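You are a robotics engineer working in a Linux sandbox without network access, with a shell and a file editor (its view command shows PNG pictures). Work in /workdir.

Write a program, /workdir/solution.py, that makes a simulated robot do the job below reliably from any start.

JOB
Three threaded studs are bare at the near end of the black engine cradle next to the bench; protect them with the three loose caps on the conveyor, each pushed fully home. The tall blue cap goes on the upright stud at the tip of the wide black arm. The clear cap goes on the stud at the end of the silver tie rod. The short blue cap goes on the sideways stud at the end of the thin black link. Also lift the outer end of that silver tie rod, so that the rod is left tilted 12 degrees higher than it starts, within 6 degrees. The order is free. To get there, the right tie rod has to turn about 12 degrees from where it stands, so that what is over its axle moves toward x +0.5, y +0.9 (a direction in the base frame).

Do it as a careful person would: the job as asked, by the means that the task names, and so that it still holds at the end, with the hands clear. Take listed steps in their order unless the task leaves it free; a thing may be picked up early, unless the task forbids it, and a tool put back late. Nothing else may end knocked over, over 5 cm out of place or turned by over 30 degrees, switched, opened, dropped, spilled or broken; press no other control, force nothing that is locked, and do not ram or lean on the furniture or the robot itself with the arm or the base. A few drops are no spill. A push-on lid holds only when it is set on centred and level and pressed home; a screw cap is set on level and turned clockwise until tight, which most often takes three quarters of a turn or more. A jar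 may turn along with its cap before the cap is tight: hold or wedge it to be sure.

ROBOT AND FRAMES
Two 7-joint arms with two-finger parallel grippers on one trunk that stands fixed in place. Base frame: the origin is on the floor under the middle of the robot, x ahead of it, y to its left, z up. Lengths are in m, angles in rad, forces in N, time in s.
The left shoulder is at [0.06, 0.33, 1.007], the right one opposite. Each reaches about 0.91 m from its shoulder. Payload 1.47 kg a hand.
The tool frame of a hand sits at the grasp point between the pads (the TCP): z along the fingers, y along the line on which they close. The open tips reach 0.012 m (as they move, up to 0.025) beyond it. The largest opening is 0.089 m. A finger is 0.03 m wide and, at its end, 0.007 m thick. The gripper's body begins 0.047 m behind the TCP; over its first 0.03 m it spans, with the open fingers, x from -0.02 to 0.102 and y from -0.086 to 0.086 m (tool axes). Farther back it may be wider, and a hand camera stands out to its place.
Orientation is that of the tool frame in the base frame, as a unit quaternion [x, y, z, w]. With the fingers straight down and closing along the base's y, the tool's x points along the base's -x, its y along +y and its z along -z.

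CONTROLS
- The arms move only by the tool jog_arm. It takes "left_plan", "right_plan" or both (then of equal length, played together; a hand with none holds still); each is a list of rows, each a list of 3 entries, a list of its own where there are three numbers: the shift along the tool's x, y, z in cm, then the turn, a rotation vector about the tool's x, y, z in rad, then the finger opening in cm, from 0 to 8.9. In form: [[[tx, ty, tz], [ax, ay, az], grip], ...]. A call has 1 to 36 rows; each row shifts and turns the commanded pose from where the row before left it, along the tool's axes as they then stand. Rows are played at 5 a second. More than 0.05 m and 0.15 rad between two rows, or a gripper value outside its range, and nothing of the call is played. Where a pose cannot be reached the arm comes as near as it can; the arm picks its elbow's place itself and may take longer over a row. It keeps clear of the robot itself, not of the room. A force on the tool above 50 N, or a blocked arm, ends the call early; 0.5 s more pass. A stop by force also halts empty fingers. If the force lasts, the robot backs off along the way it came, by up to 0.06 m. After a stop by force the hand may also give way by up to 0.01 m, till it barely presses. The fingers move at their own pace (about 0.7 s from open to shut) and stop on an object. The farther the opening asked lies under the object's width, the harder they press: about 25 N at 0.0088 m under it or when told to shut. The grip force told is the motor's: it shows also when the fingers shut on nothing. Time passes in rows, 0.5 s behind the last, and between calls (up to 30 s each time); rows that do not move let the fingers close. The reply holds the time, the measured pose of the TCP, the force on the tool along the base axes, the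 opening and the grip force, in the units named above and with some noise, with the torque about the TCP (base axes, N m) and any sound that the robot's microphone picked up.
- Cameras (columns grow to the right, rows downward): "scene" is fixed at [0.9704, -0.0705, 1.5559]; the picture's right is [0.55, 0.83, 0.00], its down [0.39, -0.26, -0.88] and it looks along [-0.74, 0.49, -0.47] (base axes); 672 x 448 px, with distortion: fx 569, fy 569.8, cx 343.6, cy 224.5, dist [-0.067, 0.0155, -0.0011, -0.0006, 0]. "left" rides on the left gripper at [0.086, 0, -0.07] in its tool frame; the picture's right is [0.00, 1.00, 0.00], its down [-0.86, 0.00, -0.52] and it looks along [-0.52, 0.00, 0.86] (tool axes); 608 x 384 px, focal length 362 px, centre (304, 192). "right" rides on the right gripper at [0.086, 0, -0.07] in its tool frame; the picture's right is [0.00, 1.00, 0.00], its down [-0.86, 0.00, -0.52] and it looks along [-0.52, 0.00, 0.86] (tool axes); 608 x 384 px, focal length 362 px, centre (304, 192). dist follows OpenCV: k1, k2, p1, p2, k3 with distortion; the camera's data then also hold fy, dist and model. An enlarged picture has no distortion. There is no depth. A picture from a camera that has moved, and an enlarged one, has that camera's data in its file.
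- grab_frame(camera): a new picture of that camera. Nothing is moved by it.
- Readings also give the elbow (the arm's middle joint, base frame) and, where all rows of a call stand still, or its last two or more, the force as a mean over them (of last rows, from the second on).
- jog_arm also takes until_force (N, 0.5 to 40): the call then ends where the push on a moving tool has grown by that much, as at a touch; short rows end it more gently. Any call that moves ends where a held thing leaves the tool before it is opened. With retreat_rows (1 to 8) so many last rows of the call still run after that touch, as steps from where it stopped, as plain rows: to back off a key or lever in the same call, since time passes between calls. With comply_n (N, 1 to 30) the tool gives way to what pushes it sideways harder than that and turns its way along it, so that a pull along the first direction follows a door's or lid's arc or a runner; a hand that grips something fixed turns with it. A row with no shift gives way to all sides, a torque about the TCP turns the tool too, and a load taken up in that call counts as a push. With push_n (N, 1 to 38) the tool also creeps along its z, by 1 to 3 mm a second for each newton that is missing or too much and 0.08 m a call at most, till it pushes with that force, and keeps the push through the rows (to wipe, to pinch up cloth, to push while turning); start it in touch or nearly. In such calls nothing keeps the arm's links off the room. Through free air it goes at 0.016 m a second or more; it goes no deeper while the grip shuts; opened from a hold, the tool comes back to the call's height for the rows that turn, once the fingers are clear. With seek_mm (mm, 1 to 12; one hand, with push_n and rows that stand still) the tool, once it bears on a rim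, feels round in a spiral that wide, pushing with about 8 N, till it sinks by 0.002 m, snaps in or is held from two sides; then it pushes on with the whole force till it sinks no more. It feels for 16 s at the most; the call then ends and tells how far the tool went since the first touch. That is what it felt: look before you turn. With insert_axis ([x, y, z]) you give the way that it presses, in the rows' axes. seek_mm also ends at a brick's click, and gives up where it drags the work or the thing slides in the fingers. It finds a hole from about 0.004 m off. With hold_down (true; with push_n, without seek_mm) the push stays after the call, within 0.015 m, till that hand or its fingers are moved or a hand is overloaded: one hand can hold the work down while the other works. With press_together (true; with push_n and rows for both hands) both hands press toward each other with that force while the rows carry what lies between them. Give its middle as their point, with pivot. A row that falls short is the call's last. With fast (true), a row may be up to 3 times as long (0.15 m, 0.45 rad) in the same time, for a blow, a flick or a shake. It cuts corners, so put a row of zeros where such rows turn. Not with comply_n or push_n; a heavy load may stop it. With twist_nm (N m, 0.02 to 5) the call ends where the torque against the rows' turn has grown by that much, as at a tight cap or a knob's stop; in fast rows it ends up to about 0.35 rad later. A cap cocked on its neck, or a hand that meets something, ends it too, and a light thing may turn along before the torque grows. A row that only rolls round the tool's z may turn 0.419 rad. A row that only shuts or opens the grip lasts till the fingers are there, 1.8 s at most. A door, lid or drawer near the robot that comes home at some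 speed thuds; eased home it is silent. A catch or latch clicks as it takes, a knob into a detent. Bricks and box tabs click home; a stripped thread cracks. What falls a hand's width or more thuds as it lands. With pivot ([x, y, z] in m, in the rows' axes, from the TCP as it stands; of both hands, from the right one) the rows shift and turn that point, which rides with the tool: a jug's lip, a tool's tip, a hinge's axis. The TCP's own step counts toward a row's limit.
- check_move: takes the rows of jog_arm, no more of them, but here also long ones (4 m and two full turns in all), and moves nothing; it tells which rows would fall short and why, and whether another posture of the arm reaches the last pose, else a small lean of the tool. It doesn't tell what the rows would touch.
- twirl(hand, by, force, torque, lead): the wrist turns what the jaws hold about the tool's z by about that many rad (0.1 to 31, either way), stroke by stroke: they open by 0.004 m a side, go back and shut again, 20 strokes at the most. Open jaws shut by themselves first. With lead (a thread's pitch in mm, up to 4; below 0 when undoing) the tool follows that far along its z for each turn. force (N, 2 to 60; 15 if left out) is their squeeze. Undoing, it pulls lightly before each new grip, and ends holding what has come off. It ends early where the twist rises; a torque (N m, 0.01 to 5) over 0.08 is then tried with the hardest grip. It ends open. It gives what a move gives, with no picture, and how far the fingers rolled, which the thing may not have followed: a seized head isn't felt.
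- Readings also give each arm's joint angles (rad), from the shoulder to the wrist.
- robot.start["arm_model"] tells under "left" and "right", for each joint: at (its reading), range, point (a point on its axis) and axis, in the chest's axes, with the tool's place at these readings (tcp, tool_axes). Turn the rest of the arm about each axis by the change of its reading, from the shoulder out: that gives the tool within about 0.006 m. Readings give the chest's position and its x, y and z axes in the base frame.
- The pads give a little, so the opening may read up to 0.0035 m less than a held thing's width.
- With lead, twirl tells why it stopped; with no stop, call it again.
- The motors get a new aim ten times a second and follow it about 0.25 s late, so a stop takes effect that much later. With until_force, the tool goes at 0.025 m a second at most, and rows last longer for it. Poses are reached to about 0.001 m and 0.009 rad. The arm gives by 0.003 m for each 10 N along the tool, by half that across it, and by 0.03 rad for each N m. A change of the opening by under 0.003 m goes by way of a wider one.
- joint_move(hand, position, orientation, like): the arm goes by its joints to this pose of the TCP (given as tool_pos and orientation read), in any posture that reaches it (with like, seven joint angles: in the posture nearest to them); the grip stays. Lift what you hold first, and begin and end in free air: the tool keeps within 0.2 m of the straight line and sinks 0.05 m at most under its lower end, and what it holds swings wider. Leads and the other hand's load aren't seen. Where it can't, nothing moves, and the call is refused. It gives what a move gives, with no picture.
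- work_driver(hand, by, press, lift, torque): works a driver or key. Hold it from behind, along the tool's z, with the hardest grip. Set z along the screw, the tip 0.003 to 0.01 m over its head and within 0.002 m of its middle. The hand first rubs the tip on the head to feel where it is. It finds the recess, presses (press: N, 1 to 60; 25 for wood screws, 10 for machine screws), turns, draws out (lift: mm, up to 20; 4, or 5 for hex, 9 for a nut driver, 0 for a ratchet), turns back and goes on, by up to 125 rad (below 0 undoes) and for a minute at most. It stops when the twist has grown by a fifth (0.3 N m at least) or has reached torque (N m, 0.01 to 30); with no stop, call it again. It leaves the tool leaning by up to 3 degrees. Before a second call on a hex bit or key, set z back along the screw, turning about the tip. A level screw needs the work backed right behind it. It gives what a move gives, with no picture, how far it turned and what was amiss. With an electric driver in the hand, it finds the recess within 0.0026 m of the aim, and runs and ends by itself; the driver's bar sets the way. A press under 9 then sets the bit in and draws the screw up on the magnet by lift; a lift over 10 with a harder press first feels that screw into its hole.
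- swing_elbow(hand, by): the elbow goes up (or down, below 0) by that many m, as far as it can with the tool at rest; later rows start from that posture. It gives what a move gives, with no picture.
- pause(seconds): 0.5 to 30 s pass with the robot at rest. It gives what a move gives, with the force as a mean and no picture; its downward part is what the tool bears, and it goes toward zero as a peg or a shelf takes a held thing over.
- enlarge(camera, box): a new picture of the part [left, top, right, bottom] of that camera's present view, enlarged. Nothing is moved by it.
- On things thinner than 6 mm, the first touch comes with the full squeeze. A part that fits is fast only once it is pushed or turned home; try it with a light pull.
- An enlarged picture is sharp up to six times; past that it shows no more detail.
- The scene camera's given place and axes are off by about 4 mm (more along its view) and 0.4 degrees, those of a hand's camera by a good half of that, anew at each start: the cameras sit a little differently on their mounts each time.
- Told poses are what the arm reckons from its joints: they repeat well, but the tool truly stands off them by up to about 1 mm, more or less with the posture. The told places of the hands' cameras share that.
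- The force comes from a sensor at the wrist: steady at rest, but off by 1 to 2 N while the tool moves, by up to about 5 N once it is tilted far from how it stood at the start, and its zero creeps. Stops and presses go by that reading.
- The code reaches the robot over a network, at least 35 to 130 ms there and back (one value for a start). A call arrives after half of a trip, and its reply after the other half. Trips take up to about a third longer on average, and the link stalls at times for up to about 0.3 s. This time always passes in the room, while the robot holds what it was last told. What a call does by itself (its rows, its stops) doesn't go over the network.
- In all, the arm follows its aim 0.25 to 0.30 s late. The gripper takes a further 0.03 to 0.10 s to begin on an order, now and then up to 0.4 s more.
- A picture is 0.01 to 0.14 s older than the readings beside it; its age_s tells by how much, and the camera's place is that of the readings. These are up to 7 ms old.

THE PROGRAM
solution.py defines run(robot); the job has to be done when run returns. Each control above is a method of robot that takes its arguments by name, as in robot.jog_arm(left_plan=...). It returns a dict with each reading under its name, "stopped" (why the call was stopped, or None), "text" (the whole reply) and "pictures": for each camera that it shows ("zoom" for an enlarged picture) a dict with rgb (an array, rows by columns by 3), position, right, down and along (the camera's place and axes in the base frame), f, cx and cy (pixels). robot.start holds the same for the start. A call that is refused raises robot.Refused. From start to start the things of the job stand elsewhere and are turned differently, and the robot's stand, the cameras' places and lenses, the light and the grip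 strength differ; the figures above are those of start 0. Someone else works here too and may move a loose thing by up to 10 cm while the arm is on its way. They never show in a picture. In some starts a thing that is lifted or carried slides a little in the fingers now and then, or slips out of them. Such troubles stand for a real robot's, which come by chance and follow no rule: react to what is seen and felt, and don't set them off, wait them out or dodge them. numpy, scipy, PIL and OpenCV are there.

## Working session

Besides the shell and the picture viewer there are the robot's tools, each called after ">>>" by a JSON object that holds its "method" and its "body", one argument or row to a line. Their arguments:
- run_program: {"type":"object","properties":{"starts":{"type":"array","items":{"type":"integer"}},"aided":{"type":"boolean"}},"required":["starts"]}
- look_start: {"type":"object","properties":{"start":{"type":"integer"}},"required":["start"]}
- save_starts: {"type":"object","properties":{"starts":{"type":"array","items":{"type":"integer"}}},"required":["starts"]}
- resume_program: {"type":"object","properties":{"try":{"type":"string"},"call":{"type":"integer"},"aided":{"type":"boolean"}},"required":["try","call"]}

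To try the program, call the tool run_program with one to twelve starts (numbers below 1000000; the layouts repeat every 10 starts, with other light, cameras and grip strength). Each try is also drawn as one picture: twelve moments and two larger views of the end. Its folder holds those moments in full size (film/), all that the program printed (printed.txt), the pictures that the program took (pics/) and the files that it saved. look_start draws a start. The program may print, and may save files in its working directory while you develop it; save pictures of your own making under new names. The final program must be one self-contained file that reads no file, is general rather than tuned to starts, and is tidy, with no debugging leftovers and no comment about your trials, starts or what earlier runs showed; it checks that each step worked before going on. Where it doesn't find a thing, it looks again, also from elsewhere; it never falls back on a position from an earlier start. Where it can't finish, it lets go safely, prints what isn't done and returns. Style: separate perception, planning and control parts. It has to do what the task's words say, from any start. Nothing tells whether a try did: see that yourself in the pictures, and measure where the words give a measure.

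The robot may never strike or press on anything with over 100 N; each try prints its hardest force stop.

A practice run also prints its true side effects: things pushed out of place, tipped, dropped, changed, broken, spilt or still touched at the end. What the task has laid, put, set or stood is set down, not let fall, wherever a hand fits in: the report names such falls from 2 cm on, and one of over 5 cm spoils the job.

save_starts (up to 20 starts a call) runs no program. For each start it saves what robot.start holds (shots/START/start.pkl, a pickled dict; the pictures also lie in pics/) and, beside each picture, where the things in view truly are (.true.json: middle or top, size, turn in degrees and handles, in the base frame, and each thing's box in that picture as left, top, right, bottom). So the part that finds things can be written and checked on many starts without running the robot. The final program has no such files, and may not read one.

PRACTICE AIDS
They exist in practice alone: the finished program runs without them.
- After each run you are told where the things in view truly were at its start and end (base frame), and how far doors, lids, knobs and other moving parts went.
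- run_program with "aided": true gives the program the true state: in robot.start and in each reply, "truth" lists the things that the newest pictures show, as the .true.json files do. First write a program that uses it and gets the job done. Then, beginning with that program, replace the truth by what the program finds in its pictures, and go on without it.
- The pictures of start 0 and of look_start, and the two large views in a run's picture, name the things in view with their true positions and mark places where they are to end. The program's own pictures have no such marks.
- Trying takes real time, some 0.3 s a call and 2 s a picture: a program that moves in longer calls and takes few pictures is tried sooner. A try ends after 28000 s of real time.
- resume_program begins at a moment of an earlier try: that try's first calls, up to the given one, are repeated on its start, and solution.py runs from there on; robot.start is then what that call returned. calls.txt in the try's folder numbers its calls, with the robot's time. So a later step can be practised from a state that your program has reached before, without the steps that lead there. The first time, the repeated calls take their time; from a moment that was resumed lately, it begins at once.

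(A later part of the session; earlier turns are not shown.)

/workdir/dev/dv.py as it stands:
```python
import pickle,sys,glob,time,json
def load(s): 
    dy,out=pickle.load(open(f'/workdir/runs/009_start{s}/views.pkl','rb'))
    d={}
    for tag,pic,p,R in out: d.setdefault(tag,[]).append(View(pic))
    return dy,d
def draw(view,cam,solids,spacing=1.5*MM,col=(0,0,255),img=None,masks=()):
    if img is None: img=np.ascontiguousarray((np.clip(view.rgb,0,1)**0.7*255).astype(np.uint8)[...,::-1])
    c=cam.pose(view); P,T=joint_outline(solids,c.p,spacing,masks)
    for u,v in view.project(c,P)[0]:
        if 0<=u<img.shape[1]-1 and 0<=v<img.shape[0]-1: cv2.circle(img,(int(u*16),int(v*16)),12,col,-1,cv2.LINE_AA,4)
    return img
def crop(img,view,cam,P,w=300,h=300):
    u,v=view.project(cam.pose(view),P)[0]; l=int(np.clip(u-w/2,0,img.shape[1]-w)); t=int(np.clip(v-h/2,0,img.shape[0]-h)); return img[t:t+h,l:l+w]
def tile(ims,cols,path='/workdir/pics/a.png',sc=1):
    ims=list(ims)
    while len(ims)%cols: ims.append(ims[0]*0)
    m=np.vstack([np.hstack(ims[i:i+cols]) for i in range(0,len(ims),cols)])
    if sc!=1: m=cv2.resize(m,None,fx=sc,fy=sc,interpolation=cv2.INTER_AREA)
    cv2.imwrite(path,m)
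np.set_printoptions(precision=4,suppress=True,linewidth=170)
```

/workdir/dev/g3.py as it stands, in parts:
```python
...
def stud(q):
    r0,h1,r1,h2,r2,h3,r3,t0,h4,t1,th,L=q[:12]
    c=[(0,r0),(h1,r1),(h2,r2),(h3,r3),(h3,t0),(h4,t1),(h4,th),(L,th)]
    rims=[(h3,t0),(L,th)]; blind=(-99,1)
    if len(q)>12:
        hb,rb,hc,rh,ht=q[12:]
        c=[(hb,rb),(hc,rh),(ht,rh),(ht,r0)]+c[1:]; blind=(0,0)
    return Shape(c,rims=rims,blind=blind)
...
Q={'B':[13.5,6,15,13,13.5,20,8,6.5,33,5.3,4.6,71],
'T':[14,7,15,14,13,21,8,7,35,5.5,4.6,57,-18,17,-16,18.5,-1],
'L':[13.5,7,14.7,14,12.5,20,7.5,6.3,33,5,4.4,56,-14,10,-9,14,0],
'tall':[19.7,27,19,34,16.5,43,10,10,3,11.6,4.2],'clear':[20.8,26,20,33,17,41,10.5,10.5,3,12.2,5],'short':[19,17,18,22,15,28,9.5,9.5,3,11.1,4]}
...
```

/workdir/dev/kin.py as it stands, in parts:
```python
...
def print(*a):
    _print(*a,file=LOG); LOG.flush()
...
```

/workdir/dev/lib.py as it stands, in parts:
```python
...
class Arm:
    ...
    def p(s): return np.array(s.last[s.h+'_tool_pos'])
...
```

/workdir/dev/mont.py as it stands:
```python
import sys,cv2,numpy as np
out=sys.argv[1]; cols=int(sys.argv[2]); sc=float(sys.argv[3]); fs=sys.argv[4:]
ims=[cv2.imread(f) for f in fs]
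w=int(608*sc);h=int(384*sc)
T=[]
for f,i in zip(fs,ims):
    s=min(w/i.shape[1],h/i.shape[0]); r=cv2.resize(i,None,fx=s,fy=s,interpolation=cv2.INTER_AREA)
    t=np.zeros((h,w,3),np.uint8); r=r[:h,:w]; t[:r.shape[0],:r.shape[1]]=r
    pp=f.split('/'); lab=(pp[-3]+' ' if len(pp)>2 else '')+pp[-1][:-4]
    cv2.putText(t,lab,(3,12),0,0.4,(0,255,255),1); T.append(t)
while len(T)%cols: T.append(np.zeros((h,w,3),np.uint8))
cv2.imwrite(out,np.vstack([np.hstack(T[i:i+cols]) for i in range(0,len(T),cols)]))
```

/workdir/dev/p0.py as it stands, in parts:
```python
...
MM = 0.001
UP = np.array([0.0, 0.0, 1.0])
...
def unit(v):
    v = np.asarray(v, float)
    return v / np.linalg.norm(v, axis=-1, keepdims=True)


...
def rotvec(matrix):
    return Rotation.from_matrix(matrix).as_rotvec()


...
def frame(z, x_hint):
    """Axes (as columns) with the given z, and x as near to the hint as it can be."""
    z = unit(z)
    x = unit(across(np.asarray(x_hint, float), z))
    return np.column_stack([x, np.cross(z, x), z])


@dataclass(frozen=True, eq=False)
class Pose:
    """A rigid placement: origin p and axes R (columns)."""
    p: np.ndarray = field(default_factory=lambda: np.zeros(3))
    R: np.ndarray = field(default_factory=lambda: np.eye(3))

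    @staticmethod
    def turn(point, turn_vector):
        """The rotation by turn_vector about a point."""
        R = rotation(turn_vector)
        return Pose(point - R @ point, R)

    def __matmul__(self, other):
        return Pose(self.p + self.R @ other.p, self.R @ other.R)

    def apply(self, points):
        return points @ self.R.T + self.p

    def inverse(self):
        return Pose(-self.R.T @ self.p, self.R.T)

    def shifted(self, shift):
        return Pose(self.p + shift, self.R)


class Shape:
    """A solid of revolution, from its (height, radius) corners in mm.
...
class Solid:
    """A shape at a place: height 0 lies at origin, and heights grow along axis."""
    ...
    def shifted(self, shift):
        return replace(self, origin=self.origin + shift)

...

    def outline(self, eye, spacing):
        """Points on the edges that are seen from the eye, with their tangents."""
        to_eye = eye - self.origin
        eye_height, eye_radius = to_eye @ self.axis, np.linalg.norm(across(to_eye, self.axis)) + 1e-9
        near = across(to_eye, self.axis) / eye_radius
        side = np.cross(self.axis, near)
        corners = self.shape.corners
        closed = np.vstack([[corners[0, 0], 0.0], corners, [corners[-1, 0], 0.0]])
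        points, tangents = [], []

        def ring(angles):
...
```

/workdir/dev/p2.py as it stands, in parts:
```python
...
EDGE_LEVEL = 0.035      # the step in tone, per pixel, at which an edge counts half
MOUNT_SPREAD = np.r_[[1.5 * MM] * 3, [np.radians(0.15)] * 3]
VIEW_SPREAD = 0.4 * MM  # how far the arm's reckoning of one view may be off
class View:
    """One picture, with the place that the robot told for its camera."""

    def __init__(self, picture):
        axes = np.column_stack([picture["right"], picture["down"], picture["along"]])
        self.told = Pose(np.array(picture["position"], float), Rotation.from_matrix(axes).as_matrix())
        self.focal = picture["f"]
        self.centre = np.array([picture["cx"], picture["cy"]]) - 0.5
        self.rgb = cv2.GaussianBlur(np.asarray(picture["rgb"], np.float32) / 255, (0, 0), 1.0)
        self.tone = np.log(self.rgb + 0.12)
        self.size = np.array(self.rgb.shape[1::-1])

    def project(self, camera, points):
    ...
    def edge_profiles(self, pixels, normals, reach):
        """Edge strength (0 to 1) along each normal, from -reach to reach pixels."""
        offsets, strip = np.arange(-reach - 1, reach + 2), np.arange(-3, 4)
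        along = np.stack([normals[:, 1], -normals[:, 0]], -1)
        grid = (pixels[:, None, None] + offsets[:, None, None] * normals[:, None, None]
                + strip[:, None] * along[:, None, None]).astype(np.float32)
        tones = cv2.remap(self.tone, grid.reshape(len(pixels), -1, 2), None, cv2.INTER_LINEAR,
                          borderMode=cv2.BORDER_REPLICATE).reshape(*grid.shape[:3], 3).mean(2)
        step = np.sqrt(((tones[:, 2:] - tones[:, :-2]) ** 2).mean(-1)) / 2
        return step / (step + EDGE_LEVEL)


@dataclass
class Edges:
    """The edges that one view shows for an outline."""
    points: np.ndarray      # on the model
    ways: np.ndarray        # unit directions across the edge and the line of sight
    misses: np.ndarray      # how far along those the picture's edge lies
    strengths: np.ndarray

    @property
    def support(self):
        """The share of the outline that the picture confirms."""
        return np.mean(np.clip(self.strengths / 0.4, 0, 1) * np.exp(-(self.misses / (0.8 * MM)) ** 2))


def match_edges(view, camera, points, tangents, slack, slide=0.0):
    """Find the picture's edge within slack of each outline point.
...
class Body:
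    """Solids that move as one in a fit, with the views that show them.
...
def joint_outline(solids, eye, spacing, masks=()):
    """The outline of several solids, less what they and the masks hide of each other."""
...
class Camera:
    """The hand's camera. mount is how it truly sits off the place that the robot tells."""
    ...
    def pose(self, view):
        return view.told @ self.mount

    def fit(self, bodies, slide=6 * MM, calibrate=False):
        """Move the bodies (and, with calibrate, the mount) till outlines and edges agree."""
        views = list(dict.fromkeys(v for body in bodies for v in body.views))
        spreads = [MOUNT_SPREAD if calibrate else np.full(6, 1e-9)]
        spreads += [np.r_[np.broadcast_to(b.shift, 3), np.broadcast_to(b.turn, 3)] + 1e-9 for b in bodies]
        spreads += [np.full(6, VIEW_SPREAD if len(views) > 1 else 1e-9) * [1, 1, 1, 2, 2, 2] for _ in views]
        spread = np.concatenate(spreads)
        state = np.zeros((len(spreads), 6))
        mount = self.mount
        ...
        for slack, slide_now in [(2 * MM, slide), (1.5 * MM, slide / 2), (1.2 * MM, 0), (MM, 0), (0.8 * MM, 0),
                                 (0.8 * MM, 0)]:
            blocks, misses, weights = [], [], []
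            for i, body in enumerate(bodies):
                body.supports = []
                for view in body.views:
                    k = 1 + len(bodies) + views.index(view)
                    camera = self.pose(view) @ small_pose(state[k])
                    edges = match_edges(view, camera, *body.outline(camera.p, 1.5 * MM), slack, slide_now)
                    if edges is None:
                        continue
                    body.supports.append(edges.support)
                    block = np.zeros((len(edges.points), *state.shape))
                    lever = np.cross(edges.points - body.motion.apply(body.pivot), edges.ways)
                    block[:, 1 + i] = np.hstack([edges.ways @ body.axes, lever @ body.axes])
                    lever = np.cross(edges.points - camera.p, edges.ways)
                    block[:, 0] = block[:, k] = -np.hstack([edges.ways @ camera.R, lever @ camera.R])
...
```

View /workdir/pics/a.png

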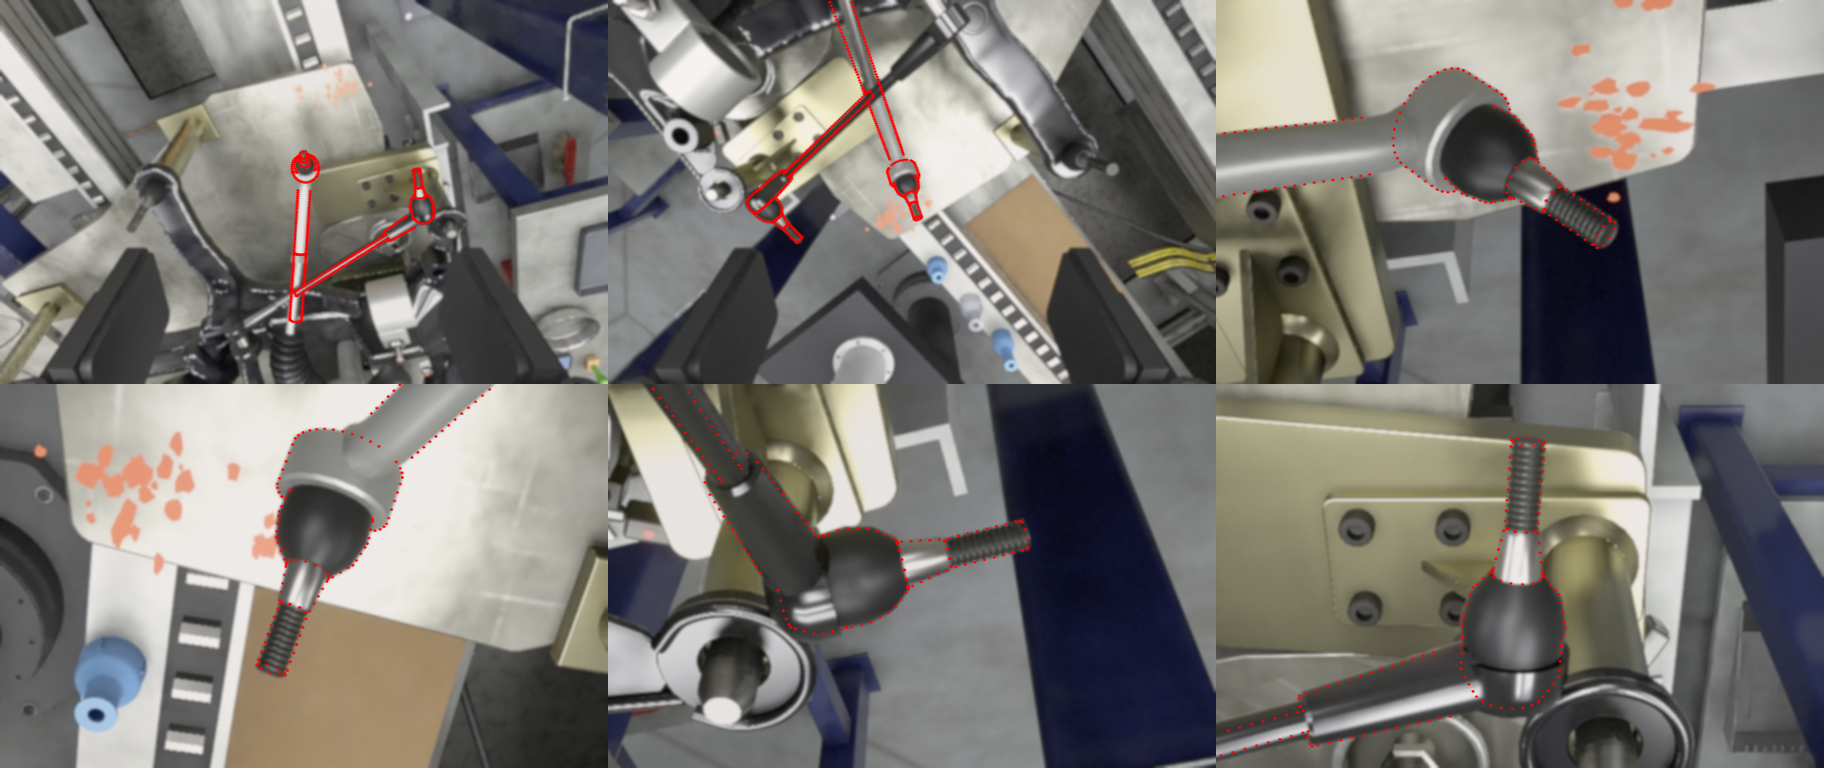

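```bash
cd /workdir; ls runs; ls runs/008_start3/pics | head -60; cat runs/008_start3/log.txt | cut -c1-220 | head -70
```

```text
002_start1
003_start1
004_start1
005_start1
006_start1
007_start1
008_start0
008_start2
008_start3
008_start4
008_start5
008_start6
008_start7
008_start8
009_start0
009_start11
009_start3
009_start6
009_start7
009_start9
000_left.json
000_left.png
000_right.json
000_right.png
000_scene.json
000_scene.png
003_left.json
003_left.png
008_left.json
008_left.png
013_left.json
013_left.png
022_left.json
022_left.png
028_left.json
028_left.png
033_left.json
033_left.png
037_left.json
037_left.png
038_scene.json
038_scene.png
040_left.json
040_left.png
046_scene.json
046_scene.png
047_left.json
047_left.png
052_left.json
052_left.png
056_left.json
056_left.png
061_left.json
061_left.png
068_left.json
068_left.png
078_left.json
078_left.png
082_left.json
082_left.png
086_left.json
086_left.png
092_left.json
092_left.png
101_left.json
101_left.png
111_left.json
111_left.png
jm [0.42 0.33 1.25] err [ 0.2 -0.6  0.2] rot [ 0.0014  0.0014 -0.0028] q [ 0.04  -0.208 -0.03   1.421 -0.009  1.93   1.576] t 1.9 None
jm [0.38 0.3  1.08] err [0.  0.  0.3] rot [ 0.002  0.002 -0.002] q [ 0.079 -0.531  0.012  2.208  0.005  1.466  0.086] t 4.4 None
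grip 5 0.0499 0.0 F [ 0.2 -0.2 -0.1]
CAPS [('tie rod cap', [0.327, 0.32, 0.811], 0), ('ball joint cap', [0.327, 0.22, 0.814], 0), ('short link cap', [0.327, 0.42, 0.799], 0)]
jm [0.327 0.22  1.008] err [-0.6 -0.3  0.3] rot [0.004 0.002 0.   ] q [ 0.316 -0.66   0.063  2.496  0.037  1.307  0.356] t 6.9 None
go [0.327 0.22  0.898] err [ 0.3  0.2 -0.8] rot [-0.002  0.     0.002] F [-0.1  0.  -0.1] q [ 0.312 -0.555  0.077  2.756  0.052  0.941  0.349] t 8.1 None
grip 5 0.0499 0.1 F [0.1 0.2 0.1]
go [0.327 0.22  0.848] err [ 0.1 -0.1 -0.3] rot [0. 0. 0.] F [0.2 0.  0.1] q [ 0.311 -0.436  0.089  2.834  0.056  0.74   0.351] t 10.2 None
grip 0.0 0.0216 20.4 F [0.1 0.  0.2]
go [0.327 0.22  0.908] err [-0.1 -0.1  1.1] rot [ 0.002  0.004 -0.006] F [ 0.1 -0.2  0. ] q [ 0.309 -0.571  0.079  2.73   0.051  0.988  0.34 ] t 12.9 None
HOLD ball joint cap lift 12.9 0.0216 (array([ 0.2, -0. , 34.1]), [0.327, 0.22, 0.875], 0) [] -0.1
go [0.36 0.4  1.08] err [-0.9  1.3 -0.9] rot [ 0.     0.    -0.002] F [-0.1  0.1  0. ] q [ 0.119 -0.606 -0.251  2.243 -0.143  1.491 -0.079] t 14.9 None
HOLD ball joint cap up 14.9 0.0216 (array([-0.1, -0.7, 33.1]), [0.359, 0.402, 1.046], 0) [] -0.1
go [0.48 0.42 1.19] err [0.4 0.2 0.9] rot [0.002 0.    0.004] F [ 0.3  0.2 -0.2] q [ 0.141 -0.082 -0.325  1.478 -0.028  1.742 -0.183] t 16.5 None
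go [0.575 0.533 1.185] err [-0.4  0.2 -1.6] rot [-0.006 -0.002  0.002] F [ 0.4  0.3 -0.5] q [-0.157  0.492 -0.433  0.764  0.216  1.918 -0.468] t 18.1 None
HOLD ball joint cap over 18.1 0.0216 (array([-0.7, -1. , 33.4]), [0.574, 0.534, 1.15], 0) [] -0.1
go [0.575 0.533 1.18 ] err [ 0.2 -0.9  0.7] rot [ 0.    -0.002  0.   ] F [ 0.4 -0.1  0. ] q [-0.143  0.476 -0.435  0.801  0.206  1.895 -0.466] t 18.9 None
go [0.575 0.533 1.18 ] err [-0.2  0.9 -0.3] rot [ 0.002 -0.004  0.002] F [-0.1  0.1  0.2] q [-0.141  0.471 -0.436  0.813  0.202  1.887 -0.469] t 19.8 None
go [0.575 0.533 1.18 ] err [ 0.3 -0.3 -0. ] rot [-0.002  0.008 -0.006] F [0.2 0.1 0.2] q [-0.154  0.497 -0.431  0.766  0.211  1.918 -0.475] t 20.5 None
HOLD ball joint cap pre 20.5 0.0216 (array([-0. , -0.4, 34. ]), [0.575, 0.533, 1.146], 1) [] -0.1
go [0.575 0.533 1.11 ] err [-0.4 -0.2 -0.2] rot [ 0.002 -0.002  0.002] F [0.3 0.  0.2] q [-0.045  0.319 -0.435  1.251  0.133  1.595 -0.456] t 24.2 None
HOLD ball joint cap near 24.2 0.0216 (array([-0.7, -0.1, 33.8]), [0.574, 0.533, 1.076], 0) [] -0.1
go [0.575 0.533 1.098] err [ 0.3 -0.8  2.1] rot [ 0.    -0.002  0.002] F [-0.5 -1.  -1.5] q [-0.04   0.311 -0.431  1.292  0.129  1.564 -0.452] t 26.2 stopped in row 6 (left hand): the force on the tool changed by as much
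HOLD ball joint cap home 26.2 0.0216 (array([-0.4, -0.8, 34.1]), [0.575, 0.533, 1.066], 0) ['heard: snap', "stopped in row 6 (left hand): the force on the tool changed by as much as was asked; the commanded pose now lies
grip 5 0.0496 0.1 F [ 0.2 -0.1  0.1]
go [0.5752 0.5329 1.1607] err [ 0.32    0.0001 -0.2999] rot [0. 0. 0.] F [ 0.4  0.3 -0.3] q [-0.106  0.41  -0.428  0.967  0.171  1.792 -0.461] t 28.2 None
HOLD ball joint cap off 28.2 0.0496 (array([-0.7, -0.1, 94.4]), [0.575, 0.533, 1.066], 0) [] -0.1
go [0.4  0.42 1.17] err [-1.   0.   1.4] rot [ 0.002 -0.002  0.   ] F [0.  0.1 0.3] q [ 0.103 -0.386 -0.262  1.815 -0.099  1.695 -0.152] t 30.2 None
jm [0.4113 0.6035 1.1291] err [-0.2503  0.2573  0.0954] rot [-0.0028  0.0016  0.0035] q [-0.576 -0.286 -0.017  1.943 -0.141  1.262 -2.588] t 33.8 None
go [0.4227 0.627  1.0326] err [0.2863 0.2467 0.5383] rot [-0.0002 -0.0006 -0.0067] F [-0.1 -0.2  0.2] q [-0.572 -0.211 -0.059  2.147 -0.161  0.976 -2.588] t 34.9 None
go [0.4296 0.641  0.9746] err [ 0.0083 -0.3997 -0.936 ] rot [-0.0017 -0.0001  0.0033] F [0.3 0.2 0.4] q [-0.576 -0.119 -0.079  2.225 -0.175  0.806 -2.571] t 38.0 None
go [0.4296 0.641  0.9746] err [0.5083 0.2003 0.664 ] rot [ 0.001  -0.0007  0.0034] F [0.3 0.2 0.3] q [-0.576 -0.119 -0.08   2.222 -0.175  0.808 -2.573] t 38.8 None
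grip 0 0.0179 21.1 F [-3.1  0.5  0.2]
LIFT [  8.6  10.5 -10.7] 0.0179 1.1 []
LIFT [  8.2  10.1 -11.4] 0.0179 5.8 []
LIFT [  9.2  10.5 -12.6] 0.0179 8.8 []
LIFT [  8.2   8.8 -12.7] 0.0179 12.3 []
grip 4.5 0.0448 0.0 F [ 0.  -0.1  0.3]
go [0.4179 0.6204 1.136 ] err [ 1.0126 -2.8636  6.201 ] rot [-0.001   0.002  -0.0161] F [0.3 0.1 0. ] q [-0.545 -0.058 -0.112  1.607 -0.035  1.562 -2.683] t 50.6 None
LIFT 12.3
jm [0.38 0.3  1.08] err [-0.4 -0.7  0.1] rot [ 0.002 -0.002  0.002] q [ 0.072 -0.534  0.017  2.211  0.009  1.463  0.087] t 54.4 None
grip 5 0.0496 0.0 F [0.3 0.  0.1]
CAPS [('tie rod cap', [0.327, 0.32, 0.811], 0), ('ball joint cap', [0.575, 0.533, 1.066], 0), ('short link cap', [0.327, 0.42, 0.799], 0)]
jm [0.327 0.32  1.002] err [ 0.   0.5 -0.7] rot [ 0.    -0.002  0.002] q [ 0.028 -0.745  0.007  2.567  0.003  1.319  0.033] t 56.7 None
go [0.327 0.32  0.892] err [-0.4 -0.8  0.8] rot [0.002 0.    0.002] F [0.3 0.  0.4] q [ 0.03  -0.644  0.01   2.827  0.007  0.96   0.037] t 58.0 None
grip 5 0.0496 0.1 F [0.2 0.2 0.4]
go [0.327 0.32  0.842] err [-0.5 -0.3 -0.4] rot [ 0.002  0.004 -0.008] F [ 0.  -0.4  0.2] q [ 0.031 -0.51   0.01   2.908  0.005  0.747  0.03 ] t 60.1 None
grip 0.0 0.0227 21.8 F [0.  0.1 0.4]
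go [0.327 0.32  0.902] err [0.5 0.  0.3] rot [-0.008  0.002  0.002] F [ 0.  -0.1 -0.2] q [ 0.03  -0.658  0.003  2.805  0.01   0.995  0.028] t 62.8 None
HOLD tie rod cap lift 62.8 0.0227 (array([ 0.6, -0.2, 31.3]), [0.328, 0.32, 0.871], 0) [] 12.3
go [0.36 0.4  1.08] err [-0.8  0.2 -0.2] rot [0.002 0.    0.002] F [ 0.3  0.  -0.1] q [-0.049 -0.588 -0.129  2.243 -0.073  1.482 -0.147] t 64.3 None
HOLD tie rod cap up 64.3 0.0227 (array([ 0.8, -0.7, 30.8]), [0.36, 0.401, 1.049], 0) [] 12.3
jm [0.3809 0.494  1.1698] err [ 0.1636 -0.2446  0.2013] rot [ 0.0037 -0.0025 -0.0011] q [-0.407 -0.634  0.183  2.185 -0.442  1.309  0.96 ] t 66.4 None
HOLD tie rod cap over 66.4 0.0227 (array([ 0.8, -0.6, 31.2]), [0.385, 0.512, 1.145], 35) [] 12.3
go [0.3836 0.5051 1.1134] err [-0.8581 -0.2192 -0.3524] rot [-0.0059  0.0039 -0.0003] F [-0.4 -0.4  0.5] q [-0.41  -0.644  0.161  2.349 -0.464  1.164  1.007] t 67.3 None
go [0.3836 0.5051 1.1134] err [0.6419 0.0808 0.0476] rot [ 0.0018 -0.0009 -0.0001] F [-0.3 -0.1  0.3] q [-0.412 -0.642  0.164  2.349 -0.469  1.159  1.012] t 68.1 None
HOLD tie rod cap pre 68.1 0.0227 (array([ 1.3,  0.3, 30.6]), [0.389, 0.523, 1.089], 35) [] 12.3
go [0.3927 0.5439 1.0558] err [0.6659 0.4196 0.0095] rot [0.0008 0.0007 0.0003] F [-0.3 -0.2  0.2] q [-0.461 -0.564  0.105  2.463 -0.546  0.949  1.044] t 71.6 None
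HOLD tie rod cap near 71.6 0.0227 (array([ 1. ,  0.2, 30.8]), [0.398, 0.562, 1.031], 35) [] 12.3
go [0.3943 0.5505 1.0459] err [-0.1072 -1.2251  0.6773] rot [0.0008 0.0007 0.0003] F [-1.  -1.3  0.1] q [-0.469 -0.548  0.098  2.478 -0.56   0.918  1.051] t 73.7 stopped in row 6 (left hand): the force on the tool change
HOLD tie rod cap home 73.7 0.0227 (array([ 0.8, -0.5, 30.5]), [0.398, 0.567, 1.022], 35) ["stopped in row 6 (left hand): the force on the tool changed by as much as was asked; the commanded pose now lies on the row's lin
go [0.3945 0.5504 1.045 ] err [-0.1622 -0.6075  1.3446] rot [ 0.0002 -0.0019 -0.0005] F [-1.4 -2.9  1.1] q [-0.469 -0.548  0.096  2.48  -0.559  0.915  1.049] t 74.7 None
HOLD tie rod cap more 74.7 0.0227 (array([ 0.5, -0.5, 30. ]), [0.398, 0.567, 1.022], 35) [] 11.7
go [0.3946 0.5509 1.0447] err [ 0.0378 -0.1075  0.3446] rot [-0.0024 -0.0014 -0.0005] F [-1.3 -3.5  1.1] q [-0.471 -0.545  0.094  2.482 -0.562  0.909  1.049] t 75.7 None
HOLD tie rod cap more 75.7 0.0227 (array([ 0.5,  0.2, 30.7]), [0.399, 0.568, 1.02], 34) [] 11.2
go [0.3949 0.5519 1.0434] err [-0.4622 -0.9075 -1.5554] rot [-0.0008  0.0005 -0.0028] F [-2.5 -6.7 -1. ] q [-0.473 -0.543  0.096  2.489 -0.565  0.902  1.054] t 76.7 None
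HOLD tie rod cap more 76.7 0.0227 (array([ 0.5,  0.4, 30.4]), [0.399, 0.568, 1.017], 35) ['heard: snap'] 10.9
grip 5 0.0499 0.0 F [-0.3 -0.3  0.3]
go [0.3863 0.5172 1.0908] err [ 0.1125  2.4138 -0.3705] rot [ 0.0004  0.0004 -0.0016] F [-0.2 -0.4  0. ] q [-0.428 -0.627  0.14   2.407 -0.496  1.077  1.021] t 79.5 None
HOLD tie rod cap off 79.5 0.0499 (array([-1.6,  0.4, 89.5]), [0.398, 0.568, 1.016], 36) [] 10.8
```

```bash
cd /workdir; P=runs/008_start3/pics; python dev/mont.py pics/a.png 4 0.75 $P/008_left.png $P/013_left.png $P/022_left.png $P/028_left.png $P/033_left.png $P/037_left.png $P/056_left.png $P/068_left.png $P/078_left.png $P/086_left.png $P/101_left.png $P/111_left.png
```

```text
(no output)
```

View /workdir/pics/a.png

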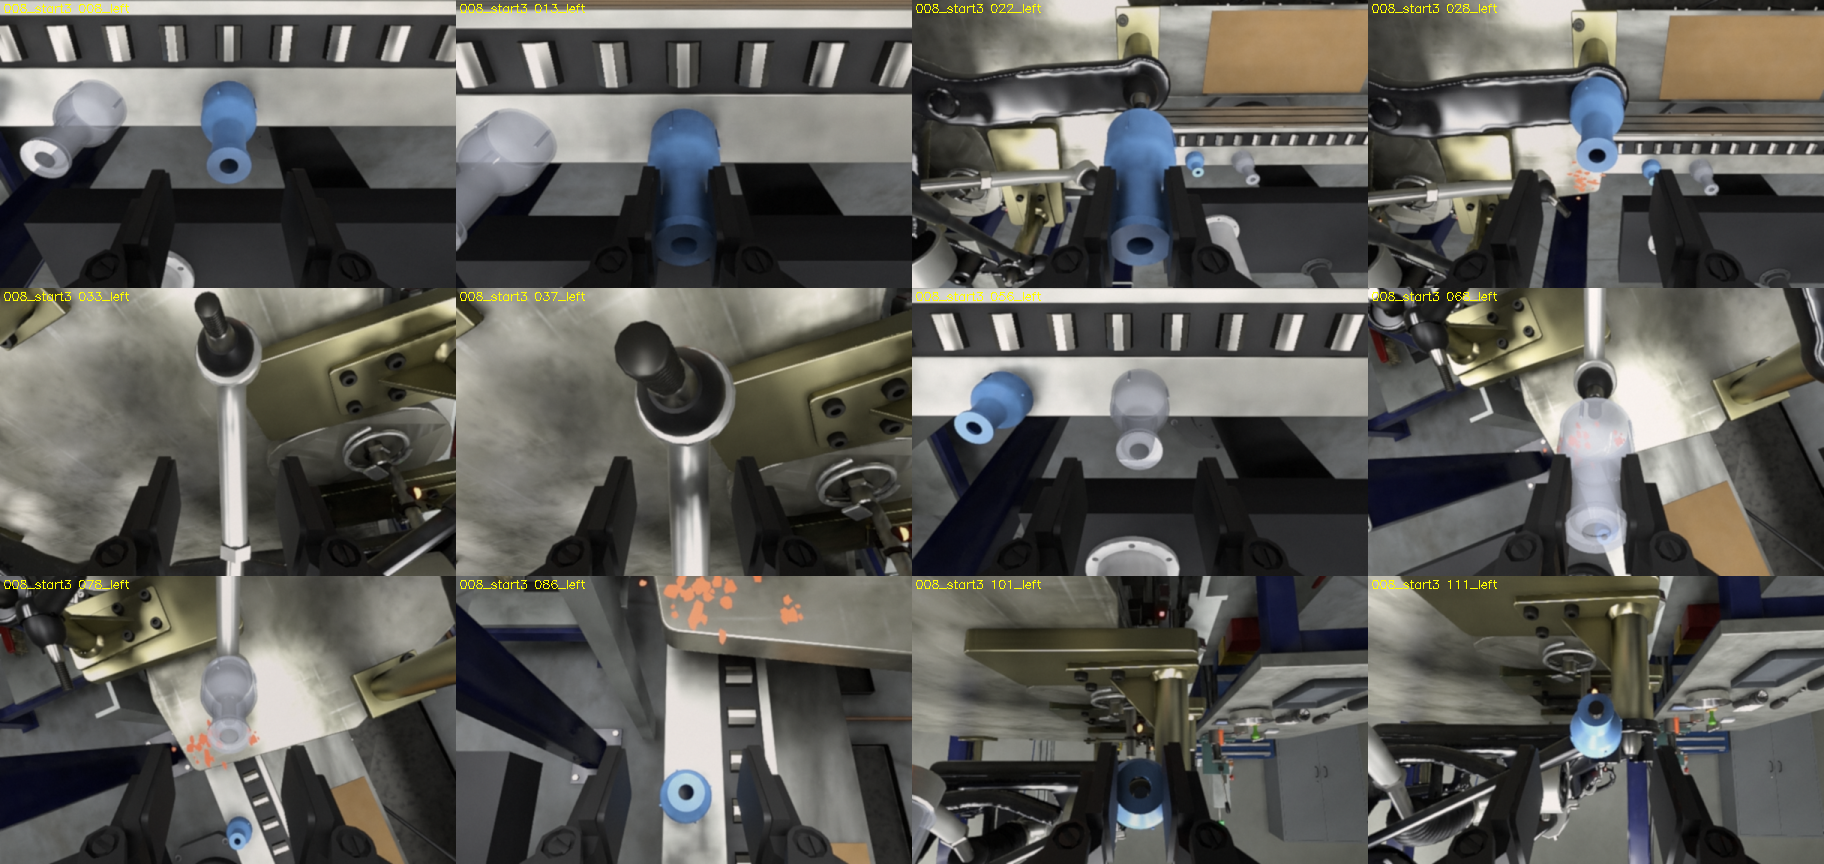

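```bash
cd /workdir/dev; grep -h -o "stopped in row[^\"]*" ../runs/008_start3/log.txt | sort | uniq | cut -c1-420 | tail -3
python - <<'E'
s=open('p0.py').read()
s=s.rstrip()+'''


@dataclass(frozen=True, eq=False)
class Block:
    """A box between two corners, in the axes of a pose."""
    low: np.ndarray
    high: np.ndarray
    pose: Pose = field(default_factory=Pose)

    def moved(self, pose):
        return replace(self, pose=pose @ self.pose)

    def distance(self, points):
        local = self.pose.inverse().apply(points)
        return np.linalg.norm(local - np.clip(local, self.low, self.high), axis=-1)

    def hides(self, points, eye):
        """Which of the points lie behind this block, seen from the eye."""
        start, ends = (self.pose.inverse().apply(p) for p in (eye, points))
        crossings = (np.array([self.low, self.high]) - start)[:, None] / (ends - start + 1e-12)
        entry, leave = crossings.min(0).max(1), crossings.max(0).min(1)
        return (entry < np.minimum(leave, 1)) & (leave > 0)


'''
open('p0.py','w').write(s)
E
cat > p1.py <<'E'
# ======================================================================================
# Models
# ======================================================================================

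def stud_shape(boot, taper, thread, housing=()):
    """A joint's stud. Height 0 is where the mouth of its cap lies when the cap is home."""
    length, radius = thread
    corners = [*housing, *boot, (boot[-1][0], taper[0]), (taper[1], taper[2]), (taper[1], radius), thread]
    return Shape(corners, rims=[(boot[-1][0], taper[0]), (length, radius)], blind=(0, 0) if housing else (-1, 1))


def cap_shape(body, flange, hole):
    """A cap, from its mouth at height 0 to the flange round the hole in its top."""
    return Shape([*body, (body[-1][0], flange[1]), flange], rims=[body[0], flange, (flange[0], hole)])


def part(shape, origin, axis):
    return Solid(shape, np.array(origin) * MM, unit(axis))


# The cradle's own frame: the origin is the seat of the upright stud, z is up.
STUDS = {
    "arm": part(stud_shape([(0, 14.1), (4.4, 14.6), (14.3, 12.9), (20.4, 7.6)], (6.6, 33.8, 5.3), (70, 4.6)),
                (0, 0, 0), UP),
    "rod": part(stud_shape([(-2.6, 13.9), (6, 14.8), (13.6, 13), (21, 7.3)], (7, 34.6, 4.6), (54.5, 4.6),
                           housing=[(-19.2, 17.6), (-18.3, 18.5), (-2.6, 18.5)]),
                (-161.1, 74.8, -81.9), (-0.209, -0.694, 0.689)),
    "link": part(stud_shape([(-0.5, 14.1), (5.6, 14.7), (14.2, 12.5), (20.2, 7.4)], (7.1, 34, 4.4), (57.6, 4.4),
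                            housing=[(-16.3, 10), (-9, 14.2), (-0.5, 14.2)]),
                 (-295.5, 163.6, -36.4), (-0.077, -0.985, -0.151)),
}
ROD = part(Shape([(20, 8.75), (120, 8.75)], blind=(0, 30)), (-159.5, 81.3, -87.6), (0.350, 0.791, 0.502))
LINK = part(Shape([(15, 9.4), (60, 6.9), (60, 5.2), (200, 5.2)], blind=(0, 20)),
            (-295.4, 170.6, -34.5), (0.907, 0.004, 0.420))
ROD_HINGE = np.array([-70, 262, 50]) * MM
ROD_HINGE_AXIS = unit([-0.88, 0.48, 0.0])       # a positive turn lifts the outer end


@dataclass(frozen=True, eq=False)
class Cap:
    """A cap, its stud, and how the hand holds it by the flange."""
    name: str
    shape: Shape
    blue: bool
    stud: str
    lean: float         # of the tool against the cap's axis, toward the camera's side
    depth: float        # of the cap's top along the tool's z
    camera_side: tuple  # where the camera has room at the stud, in the cradle's axes


TALL = Cap("tall blue cap", cap_shape([(0, 20.1), (27.5, 19), (34.3, 16.7), (42.7, 10.2), (74.3, 10)], (78, 11.9), 4.5),
           True, "arm", 0.0, -5 * MM, (1, 0, 0))
CLEAR = Cap("clear cap", cap_shape([(0, 21.2), (24.8, 20), (31.8, 17), (41, 10.5), (68.1, 10.2)], (72, 12.4), 5),
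            False, "rod", 0.0, -5 * MM, (0.48, 0.88, 1))
SHORT = Cap("short blue cap", cap_shape([(0, 19.4), (16.9, 18), (22, 15), (29, 9.5), (45.3, 9.5)], (48, 11.3), 4.2),
            True, "link", 0.87, 13 * MM, (0, 0, -1))
CAPS = (TALL, CLEAR, SHORT)

CAMERA_IN_TOOL = Pose(np.array([0.086, 0.0, -0.07]), frame([-0.518, 0.0, 0.8555], [0.0, 1.0, 0.0]))
WIDE_OPEN = 0.089


def finger_blocks(opening):
    """The two fingers in the tool's frame. Their tips draw back as they open."""
    reach = 0.0246 - 0.0126 * (opening / WIDE_OPEN) ** 2
    blocks = []
    for front, back, thickness in [(0, 12, 7), (12, 30, 12), (30, 45, 20), (45, 75, 34)]:
        for side in (1, -1):
            inner, outer = side * opening / 2, side * (opening / 2 + thickness * MM)
            blocks.append(Block(np.array([-0.015, min(inner, outer), reach - back * MM]),
                                np.array([0.015, max(inner, outer), reach - front * MM])))
    return blocks


E
python - <<'E'
s=open('/workdir/dev/p2.py').read()
s=s.replace('''    """One picture, with the place that the robot told for its camera."""

    def __init__(self, picture):
''','''    """One picture, with the place that the robot told for its camera and what blocks its sight."""

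    def __init__(self, picture, masks=()):
        self.masks = list(masks)
''')
s=s.replace('''        return step / (step + EDGE_LEVEL)

''','''        return step / (step + EDGE_LEVEL)

    def edge_map(self, tolerance):
        """For each direction of edge, how clearly one stands out within so many pixels."""
        gx, gy = (cv2.Sobel(self.tone, cv2.CV_32F, dx, 1 - dx, scale=1 / 8) for dx in (1, 0))
        xx, yy, xy = (cv2.GaussianBlur(product.mean(2), (0, 0), 0.8) for product in (gx * gx, gy * gy, gx * gy))
        step, doubled = np.sqrt(xx + yy), np.arctan2(2 * xy, xx - yy)
        disc = cv2.getStructuringElement(cv2.MORPH_ELLIPSE, (2 * max(1, round(tolerance)) + 1,) * 2)
        maps = []
        for k in range(EDGE_BINS):
            aligned = np.clip(np.cos(doubled - 2 * np.pi * k / EDGE_BINS), 0, 1) ** 2
            maps.append(cv2.dilate(aligned * step / (step + EDGE_LEVEL / 2), disc))
        maps = np.array([cv2.GaussianBlur(m, (0, 0), tolerance / 2) for m in maps], np.float32)
        maps -= CLUTTER * maps.mean(0)
        maps[:, [0, -1]] = maps[:, :, [0, -1]] = 0
        return maps

''',1)
s=s.replace('''MOUNT_SPREAD =''','''EDGE_BINS = 12
CLUTTER = 0.8           # how much edges of other directions count against an edge
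MOUNT_SPREAD =''',1)
s=s.replace('''    def outline(self, eye, spacing):
        return joint_outline([s.moved(self.motion) for s in self.solids], eye, spacing, self.masks)
''','''    def outline(self, view, eye):
        return joint_outline([s.moved(self.motion) for s in self.solids], eye, 1.5 * MM, [*self.masks, *view.masks])
''')
s=s.replace("*body.outline(camera.p, 1.5 * MM)","*body.outline(view, camera.p)")
s=s.replace('''    def fit(self, bodies''','''    def scan(self, solids, views, turns, shifts, tolerance, count):
        """The best few motions of the solids, out of each turn followed by each shift."""
        middle = np.mean([solid.centre for solid in solids], 0)
        cells = np.unique(np.rint((shifts - shifts.mean(0)) / 0.15), axis=0, return_inverse=True)[1].ravel()
        scores = np.zeros((len(turns), len(shifts)))
        for view in views:
            camera = self.pose(view)
            distance = np.linalg.norm(middle + shifts.mean(0) - camera.p)
            maps = view.edge_map(tolerance * view.focal / distance)
            for (i, turn), cell in itertools.product(enumerate(turns), range(cells.max() + 1)):
                chosen = shifts[cells == cell]
                placed = [solid.moved(turn.shifted(chosen.mean(0))) for solid in solids]
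                points, tangents = joint_outline(placed, camera.p, 2 * tolerance)
                normals = view.normals(camera, points, tangents)
                bins = np.rint(np.arctan2(normals[:, 1], normals[:, 0]) / np.pi * EDGE_BINS).astype(int) % EDGE_BINS
                local = ((points - chosen.mean(0) - camera.p) @ camera.R).astype(np.float32)
                steps = (chosen @ camera.R).astype(np.float32).T.copy()
                total = np.zeros(len(chosen), np.float32)
                for point, k in zip(local, bins):
                    x, y, depth = steps + point[:, None]
                    scale = np.float32(view.focal) / np.maximum(depth, 0.01)
                    u, v = (np.clip(c * scale + np.float32(centre + 0.5), 0, size - 1).astype(np.int32)
                            for c, centre, size in zip((x, y), view.centre, view.size))
                    total += maps[k, v, u]
                scores[i, cells == cell] += total / len(points)
        best = []
        for _ in range(count):
            i, j = np.unravel_index(np.argmax(scores), scores.shape)
            if np.isfinite(scores[i, j]):
                best.append((turns[i].shifted(shifts[j]),scores[i,j]/len(views)))
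            scores[:, np.linalg.norm(shifts - shifts[j], axis=1) < 4 * tolerance] = -np.inf
        return best

    def fit(self, bodies''',1)
open('/workdir/dev/p2.py','w').write(s)
s=open('/workdir/dev/dv.py').read()
s=s.replace("append(View(pic))","append(View(pic,[b.moved(Pose(p,R)) for b in finger_blocks(WIDE_OPEN)]))")
s+='''def grid(low,high,step):
    return np.array(list(itertools.product(*(np.arange(a,b+step/2,step) for a,b in zip(low,high)))))
'''
open('/workdir/dev/dv.py','w').write(s)
E
cat > g5.py <<'E'
for f in ('p0.py','p1.py','p2.py','dv.py'): exec(open(f).read())
if len(sys.argv)>1: CLUTTER=float(sys.argv[1])
parts=[*STUDS.values(),ROD,LINK]; mid=np.mean([s.centre for s in parts],0); print(mid)
for s in (0,3,6,7,9,11):
    dy,d=load(s); cam=Camera(); t0=time.time()
    turns=[Pose.turn(mid,UP*a) for a in np.radians(np.arange(-21,22,3)+1.3)]
    best=cam.scan(parts,d['S'],turns,grid([0.272,0.45,0.92],[0.57,0.78,1.08],0.008)-mid,0.004,4)
    print(s,'cradle',round(time.time()-t0,1))
    for m,sc in best:
        b=cam.fit([Body([p.moved(m) for p in parts],d['S'],pivot=m.apply(mid),turn=[0,0,0.05])])[0]
        print('    ',((m.p-[0.575,0.533,1.027]-dy)*1000).round(),np.degrees(rotvec(m.R)[2]).round(1),round(sc,3),'fit',(((b.motion@m).p-[0.575,0.533,1.027]-dy)*1000).round(1),round(b.support,2))
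    for cap,y in zip(CAPS,(0.22,0.32,0.42)):
        t0=time.time(); so=Solid(cap.shape,np.zeros(3),UP)
        best=cam.scan([so],d['C'],[Pose()],grid([0.2,0.05,0.721],[0.5,0.55,0.84],0.005),0.003,4)
        print('  ',cap.name,round(time.time()-t0,1),*[(((m.p-[0.327,y,0.775]-dy)*1000).round().astype(int).tolist(),round(sc,2),round(cam.fit([Body([so.moved(m)],d['C'],turn=0)])[0].support,2)) for m,sc in best])
E
python g5.py 2>&1 | sed 's/np.float64//g'
```

```text
stopped in row 4 (left hand): the force on the tool changed by as much as was asked; the commanded pose now lies on the row's line, as far along as the tool got
stopped in row 6 (left hand): the force on the tool changed by as much as was asked; the commanded pose now lies on the row's line, as far along as the tool got
[-0.1589  0.1027 -0.0232]
0 cradle 14.3
     [ 2.  2. -4.] 1.3 0.351 fit [ 1.1 -0.1 -6.2] 0.44
     [-1.  3. 12.] 4.3 0.299 fit [ 0.9  3.7 11. ] 0.27
     [ -3.  -6. -20.] -1.7 0.28 fit [ -1.5  -2.  -20.7] 0.35
     [10.  2. 12.] 1.3 0.277 fit [9.7 1.2 3.3] 0.3
   tall blue cap 0.9 ([3, -5, 1], (0.39), 0.7) ([3, 95, -4], (0.34), 0.38) ([8, 0, 11], (0.3), 0.7) ([-2, -5, -14], (0.29), 0.7)
   clear cap 1.1 ([3, -105, 6], (0.38), 0.42) ([3, -5, 1], (0.35), 0.55) ([3, 95, -19], (0.3), 0.25) ([3, -105, -9], (0.3), 0.41)
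   short blue cap 0.7 ([3, -5, 1], (0.39), 0.64) ([-2, 0, -9], (0.37), 0.64) ([3, -105, 26], (0.33), 0.31) ([3, -205, 31], (0.31), 0.44)
3 cradle 13.2
     [ 2.  2. -4.] 1.3 0.364 fit [ 1.7 -0.4 -4.7] 0.43
     [ -3.  -6. -20.] -1.7 0.318 fit [ -1.1  -1.8 -17. ] 0.3
     [-3. -6. 12.] -1.7 0.295 fit [-0.2 -4.3  7.6] 0.31
     [4. 3. 4.] 7.3 0.271 fit [3.5 2.1 0.6] 0.2
   tall blue cap 0.8 ([3, 0, 1], (0.4), 0.66) ([3, 100, -4], (0.38), 0.31) ([-2, -5, -9], (0.34), 0.66) ([-2, 105, -14], (0.3), 0.31)
   clear cap 0.8 ([3, -100, 6], (0.39), 0.4) ([3, 0, 1], (0.39), 0.55) ([-2, -105, -4], (0.33), 0.4) ([3, 100, -24], (0.33), 0.29)
   short blue cap 0.8 ([3, 0, -4], (0.42), 0.64) ([3, -100, 21], (0.38), 0.32) ([-2, 5, -14], (0.37), 0.64) ([3, -200, 26], (0.35), 0.39)
6 cradle 14.8
     [2. 4. 4.] 1.3 0.351 fit [-1.  -0.2  1.4] 0.41
     [  2.   4. -12.] 1.3 0.301 fit [ -2.   -3.2 -10.1] 0.34
     [-3. -4. 20.] -1.7 0.279 fit [-2.7 -4.  20.2] 0.3
     [ 29.  84. -84.] -1.7 0.257 fit [ 30.6  80.7 -85.7] 0.22
   tall blue cap 0.8 ([-2, 0, 1], (0.44), 0.67) ([-2, 100, 1], (0.35), 0.34) ([3, 5, 11], (0.34), 0.67) ([-2, 200, -24], (0.29), 0.35)
   clear cap 0.9 ([-2, -100, 6], (0.42), 0.4) ([-2, 0, 6], (0.37), 0.54) ([3, -95, 16], (0.34), 0.4) ([-2, 100, -19], (0.33), 0.26)
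   short blue cap 0.7 ([-2, 0, 1], (0.41), 0.71) ([3, -5, 11], (0.37), 0.7) ([-2, -200, 31], (0.37), 0.46) ([-2, -100, 26], (0.36), 0.31)
7 cradle 12.6
     [ 2.  4. -4.] 1.3 0.323 fit [ 3.   0.5 -4.4] 0.3
     [ -3. -12.  12.] -1.7 0.311 fit [-0.7 -7.3  3.3] 0.38
     [  5.   4. -20.] -1.7 0.26 fit [  3.1   7.6 -21.1] 0.28
     [ -9. -20.  28.] -4.7 0.245 fit [-12.5 -21.8  26.2] 0.25
   tall blue cap 1.0 ([3, 0, 11], (0.42), 0.57) ([-2, -5, 1], (0.4), 0.57) ([3, 95, 6], (0.36), 0.4) ([-2, 195, -24], (0.29), 0.31)
   clear cap 0.8 ([3, -100, 16], (0.41), 0.43) ([-2, -105, 6], (0.39), 0.43) ([3, -5, 11], (0.37), 0.45) ([-2, 95, -19], (0.33), 0.29)
   short blue cap 0.7 ([-2, -5, 1], (0.41), 0.63) ([-2, -105, 26], (0.36), 0.32) ([3, -10, 11], (0.35), 0.63) ([3, -200, 36], (0.35), 0.44)
9 cradle 13.4
     [ 2.  2. -4.] 1.3 0.37 fit [ 0.3 -0.5 -5.1] 0.45
     [-3. -6. 12.] -1.7 0.312 fit [-0.5 -1.9  1.1] 0.39
     [ -3.   2. -20.] -1.7 0.305 fit [ -1.8  -2.5 -14.4] 0.34
     [12.  3. 12.] 7.3 0.271 fit [11.5  5.6 12.8] 0.23
   tall blue cap 0.8 ([-2, 0, -4], (0.42), 0.74) ([3, 100, -4], (0.38), 0.38) ([3, 5, 6], (0.33), 0.74) ([-7, 100, -14], (0.3), 0.38)
   clear cap 1.2 ([-2, -100, 1], (0.41), 0.42) ([3, 0, 1], (0.4), 0.61) ([-2, 100, -24], (0.33), 0.29) ([3, -95, 11], (0.32), 0.42)
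   short blue cap 1.2 ([3, 0, 1], (0.42), 0.72) ([3, -100, 26], (0.37), 0.38) ([-2, -200, 26], (0.36), 0.47) ([-2, 5, -9], (0.35), 0.72)
11 cradle 13.4
     [2. 2. 4.] 1.3 0.374 fit [ 0.9 -1.1  0.5] 0.53
     [  2.   2. -12.] 1.3 0.338 fit [-0.  -1.5 -8.5] 0.4
     [ 7.  3. 20.] 4.3 0.298 fit [ 5.9  1.3 13.7] 0.25
     [-1. -5.  4.] 4.3 0.262 fit [0.2 0.3 4.3] 0.26
   tall blue cap 0.8 ([3, 0, 1], (0.41), 0.8) ([3, 100, -4], (0.37), 0.44) ([-2, -5, -9], (0.32), 0.79) ([-2, 200, -29], (0.29), 0.35)
   clear cap 0.8 ([3, -100, 11], (0.4), 0.46) ([3, 0, 1], (0.38), 0.62) ([-2, -105, 1], (0.35), 0.46) ([-2, 100, -24], (0.33), 0.3)
   short blue cap 1.0 ([3, 0, 1], (0.42), 0.76) ([3, -100, 26], (0.36), 0.38) ([3, -200, 31], (0.36), 0.52) ([8, -5, 11], (0.34), 0.76)
```

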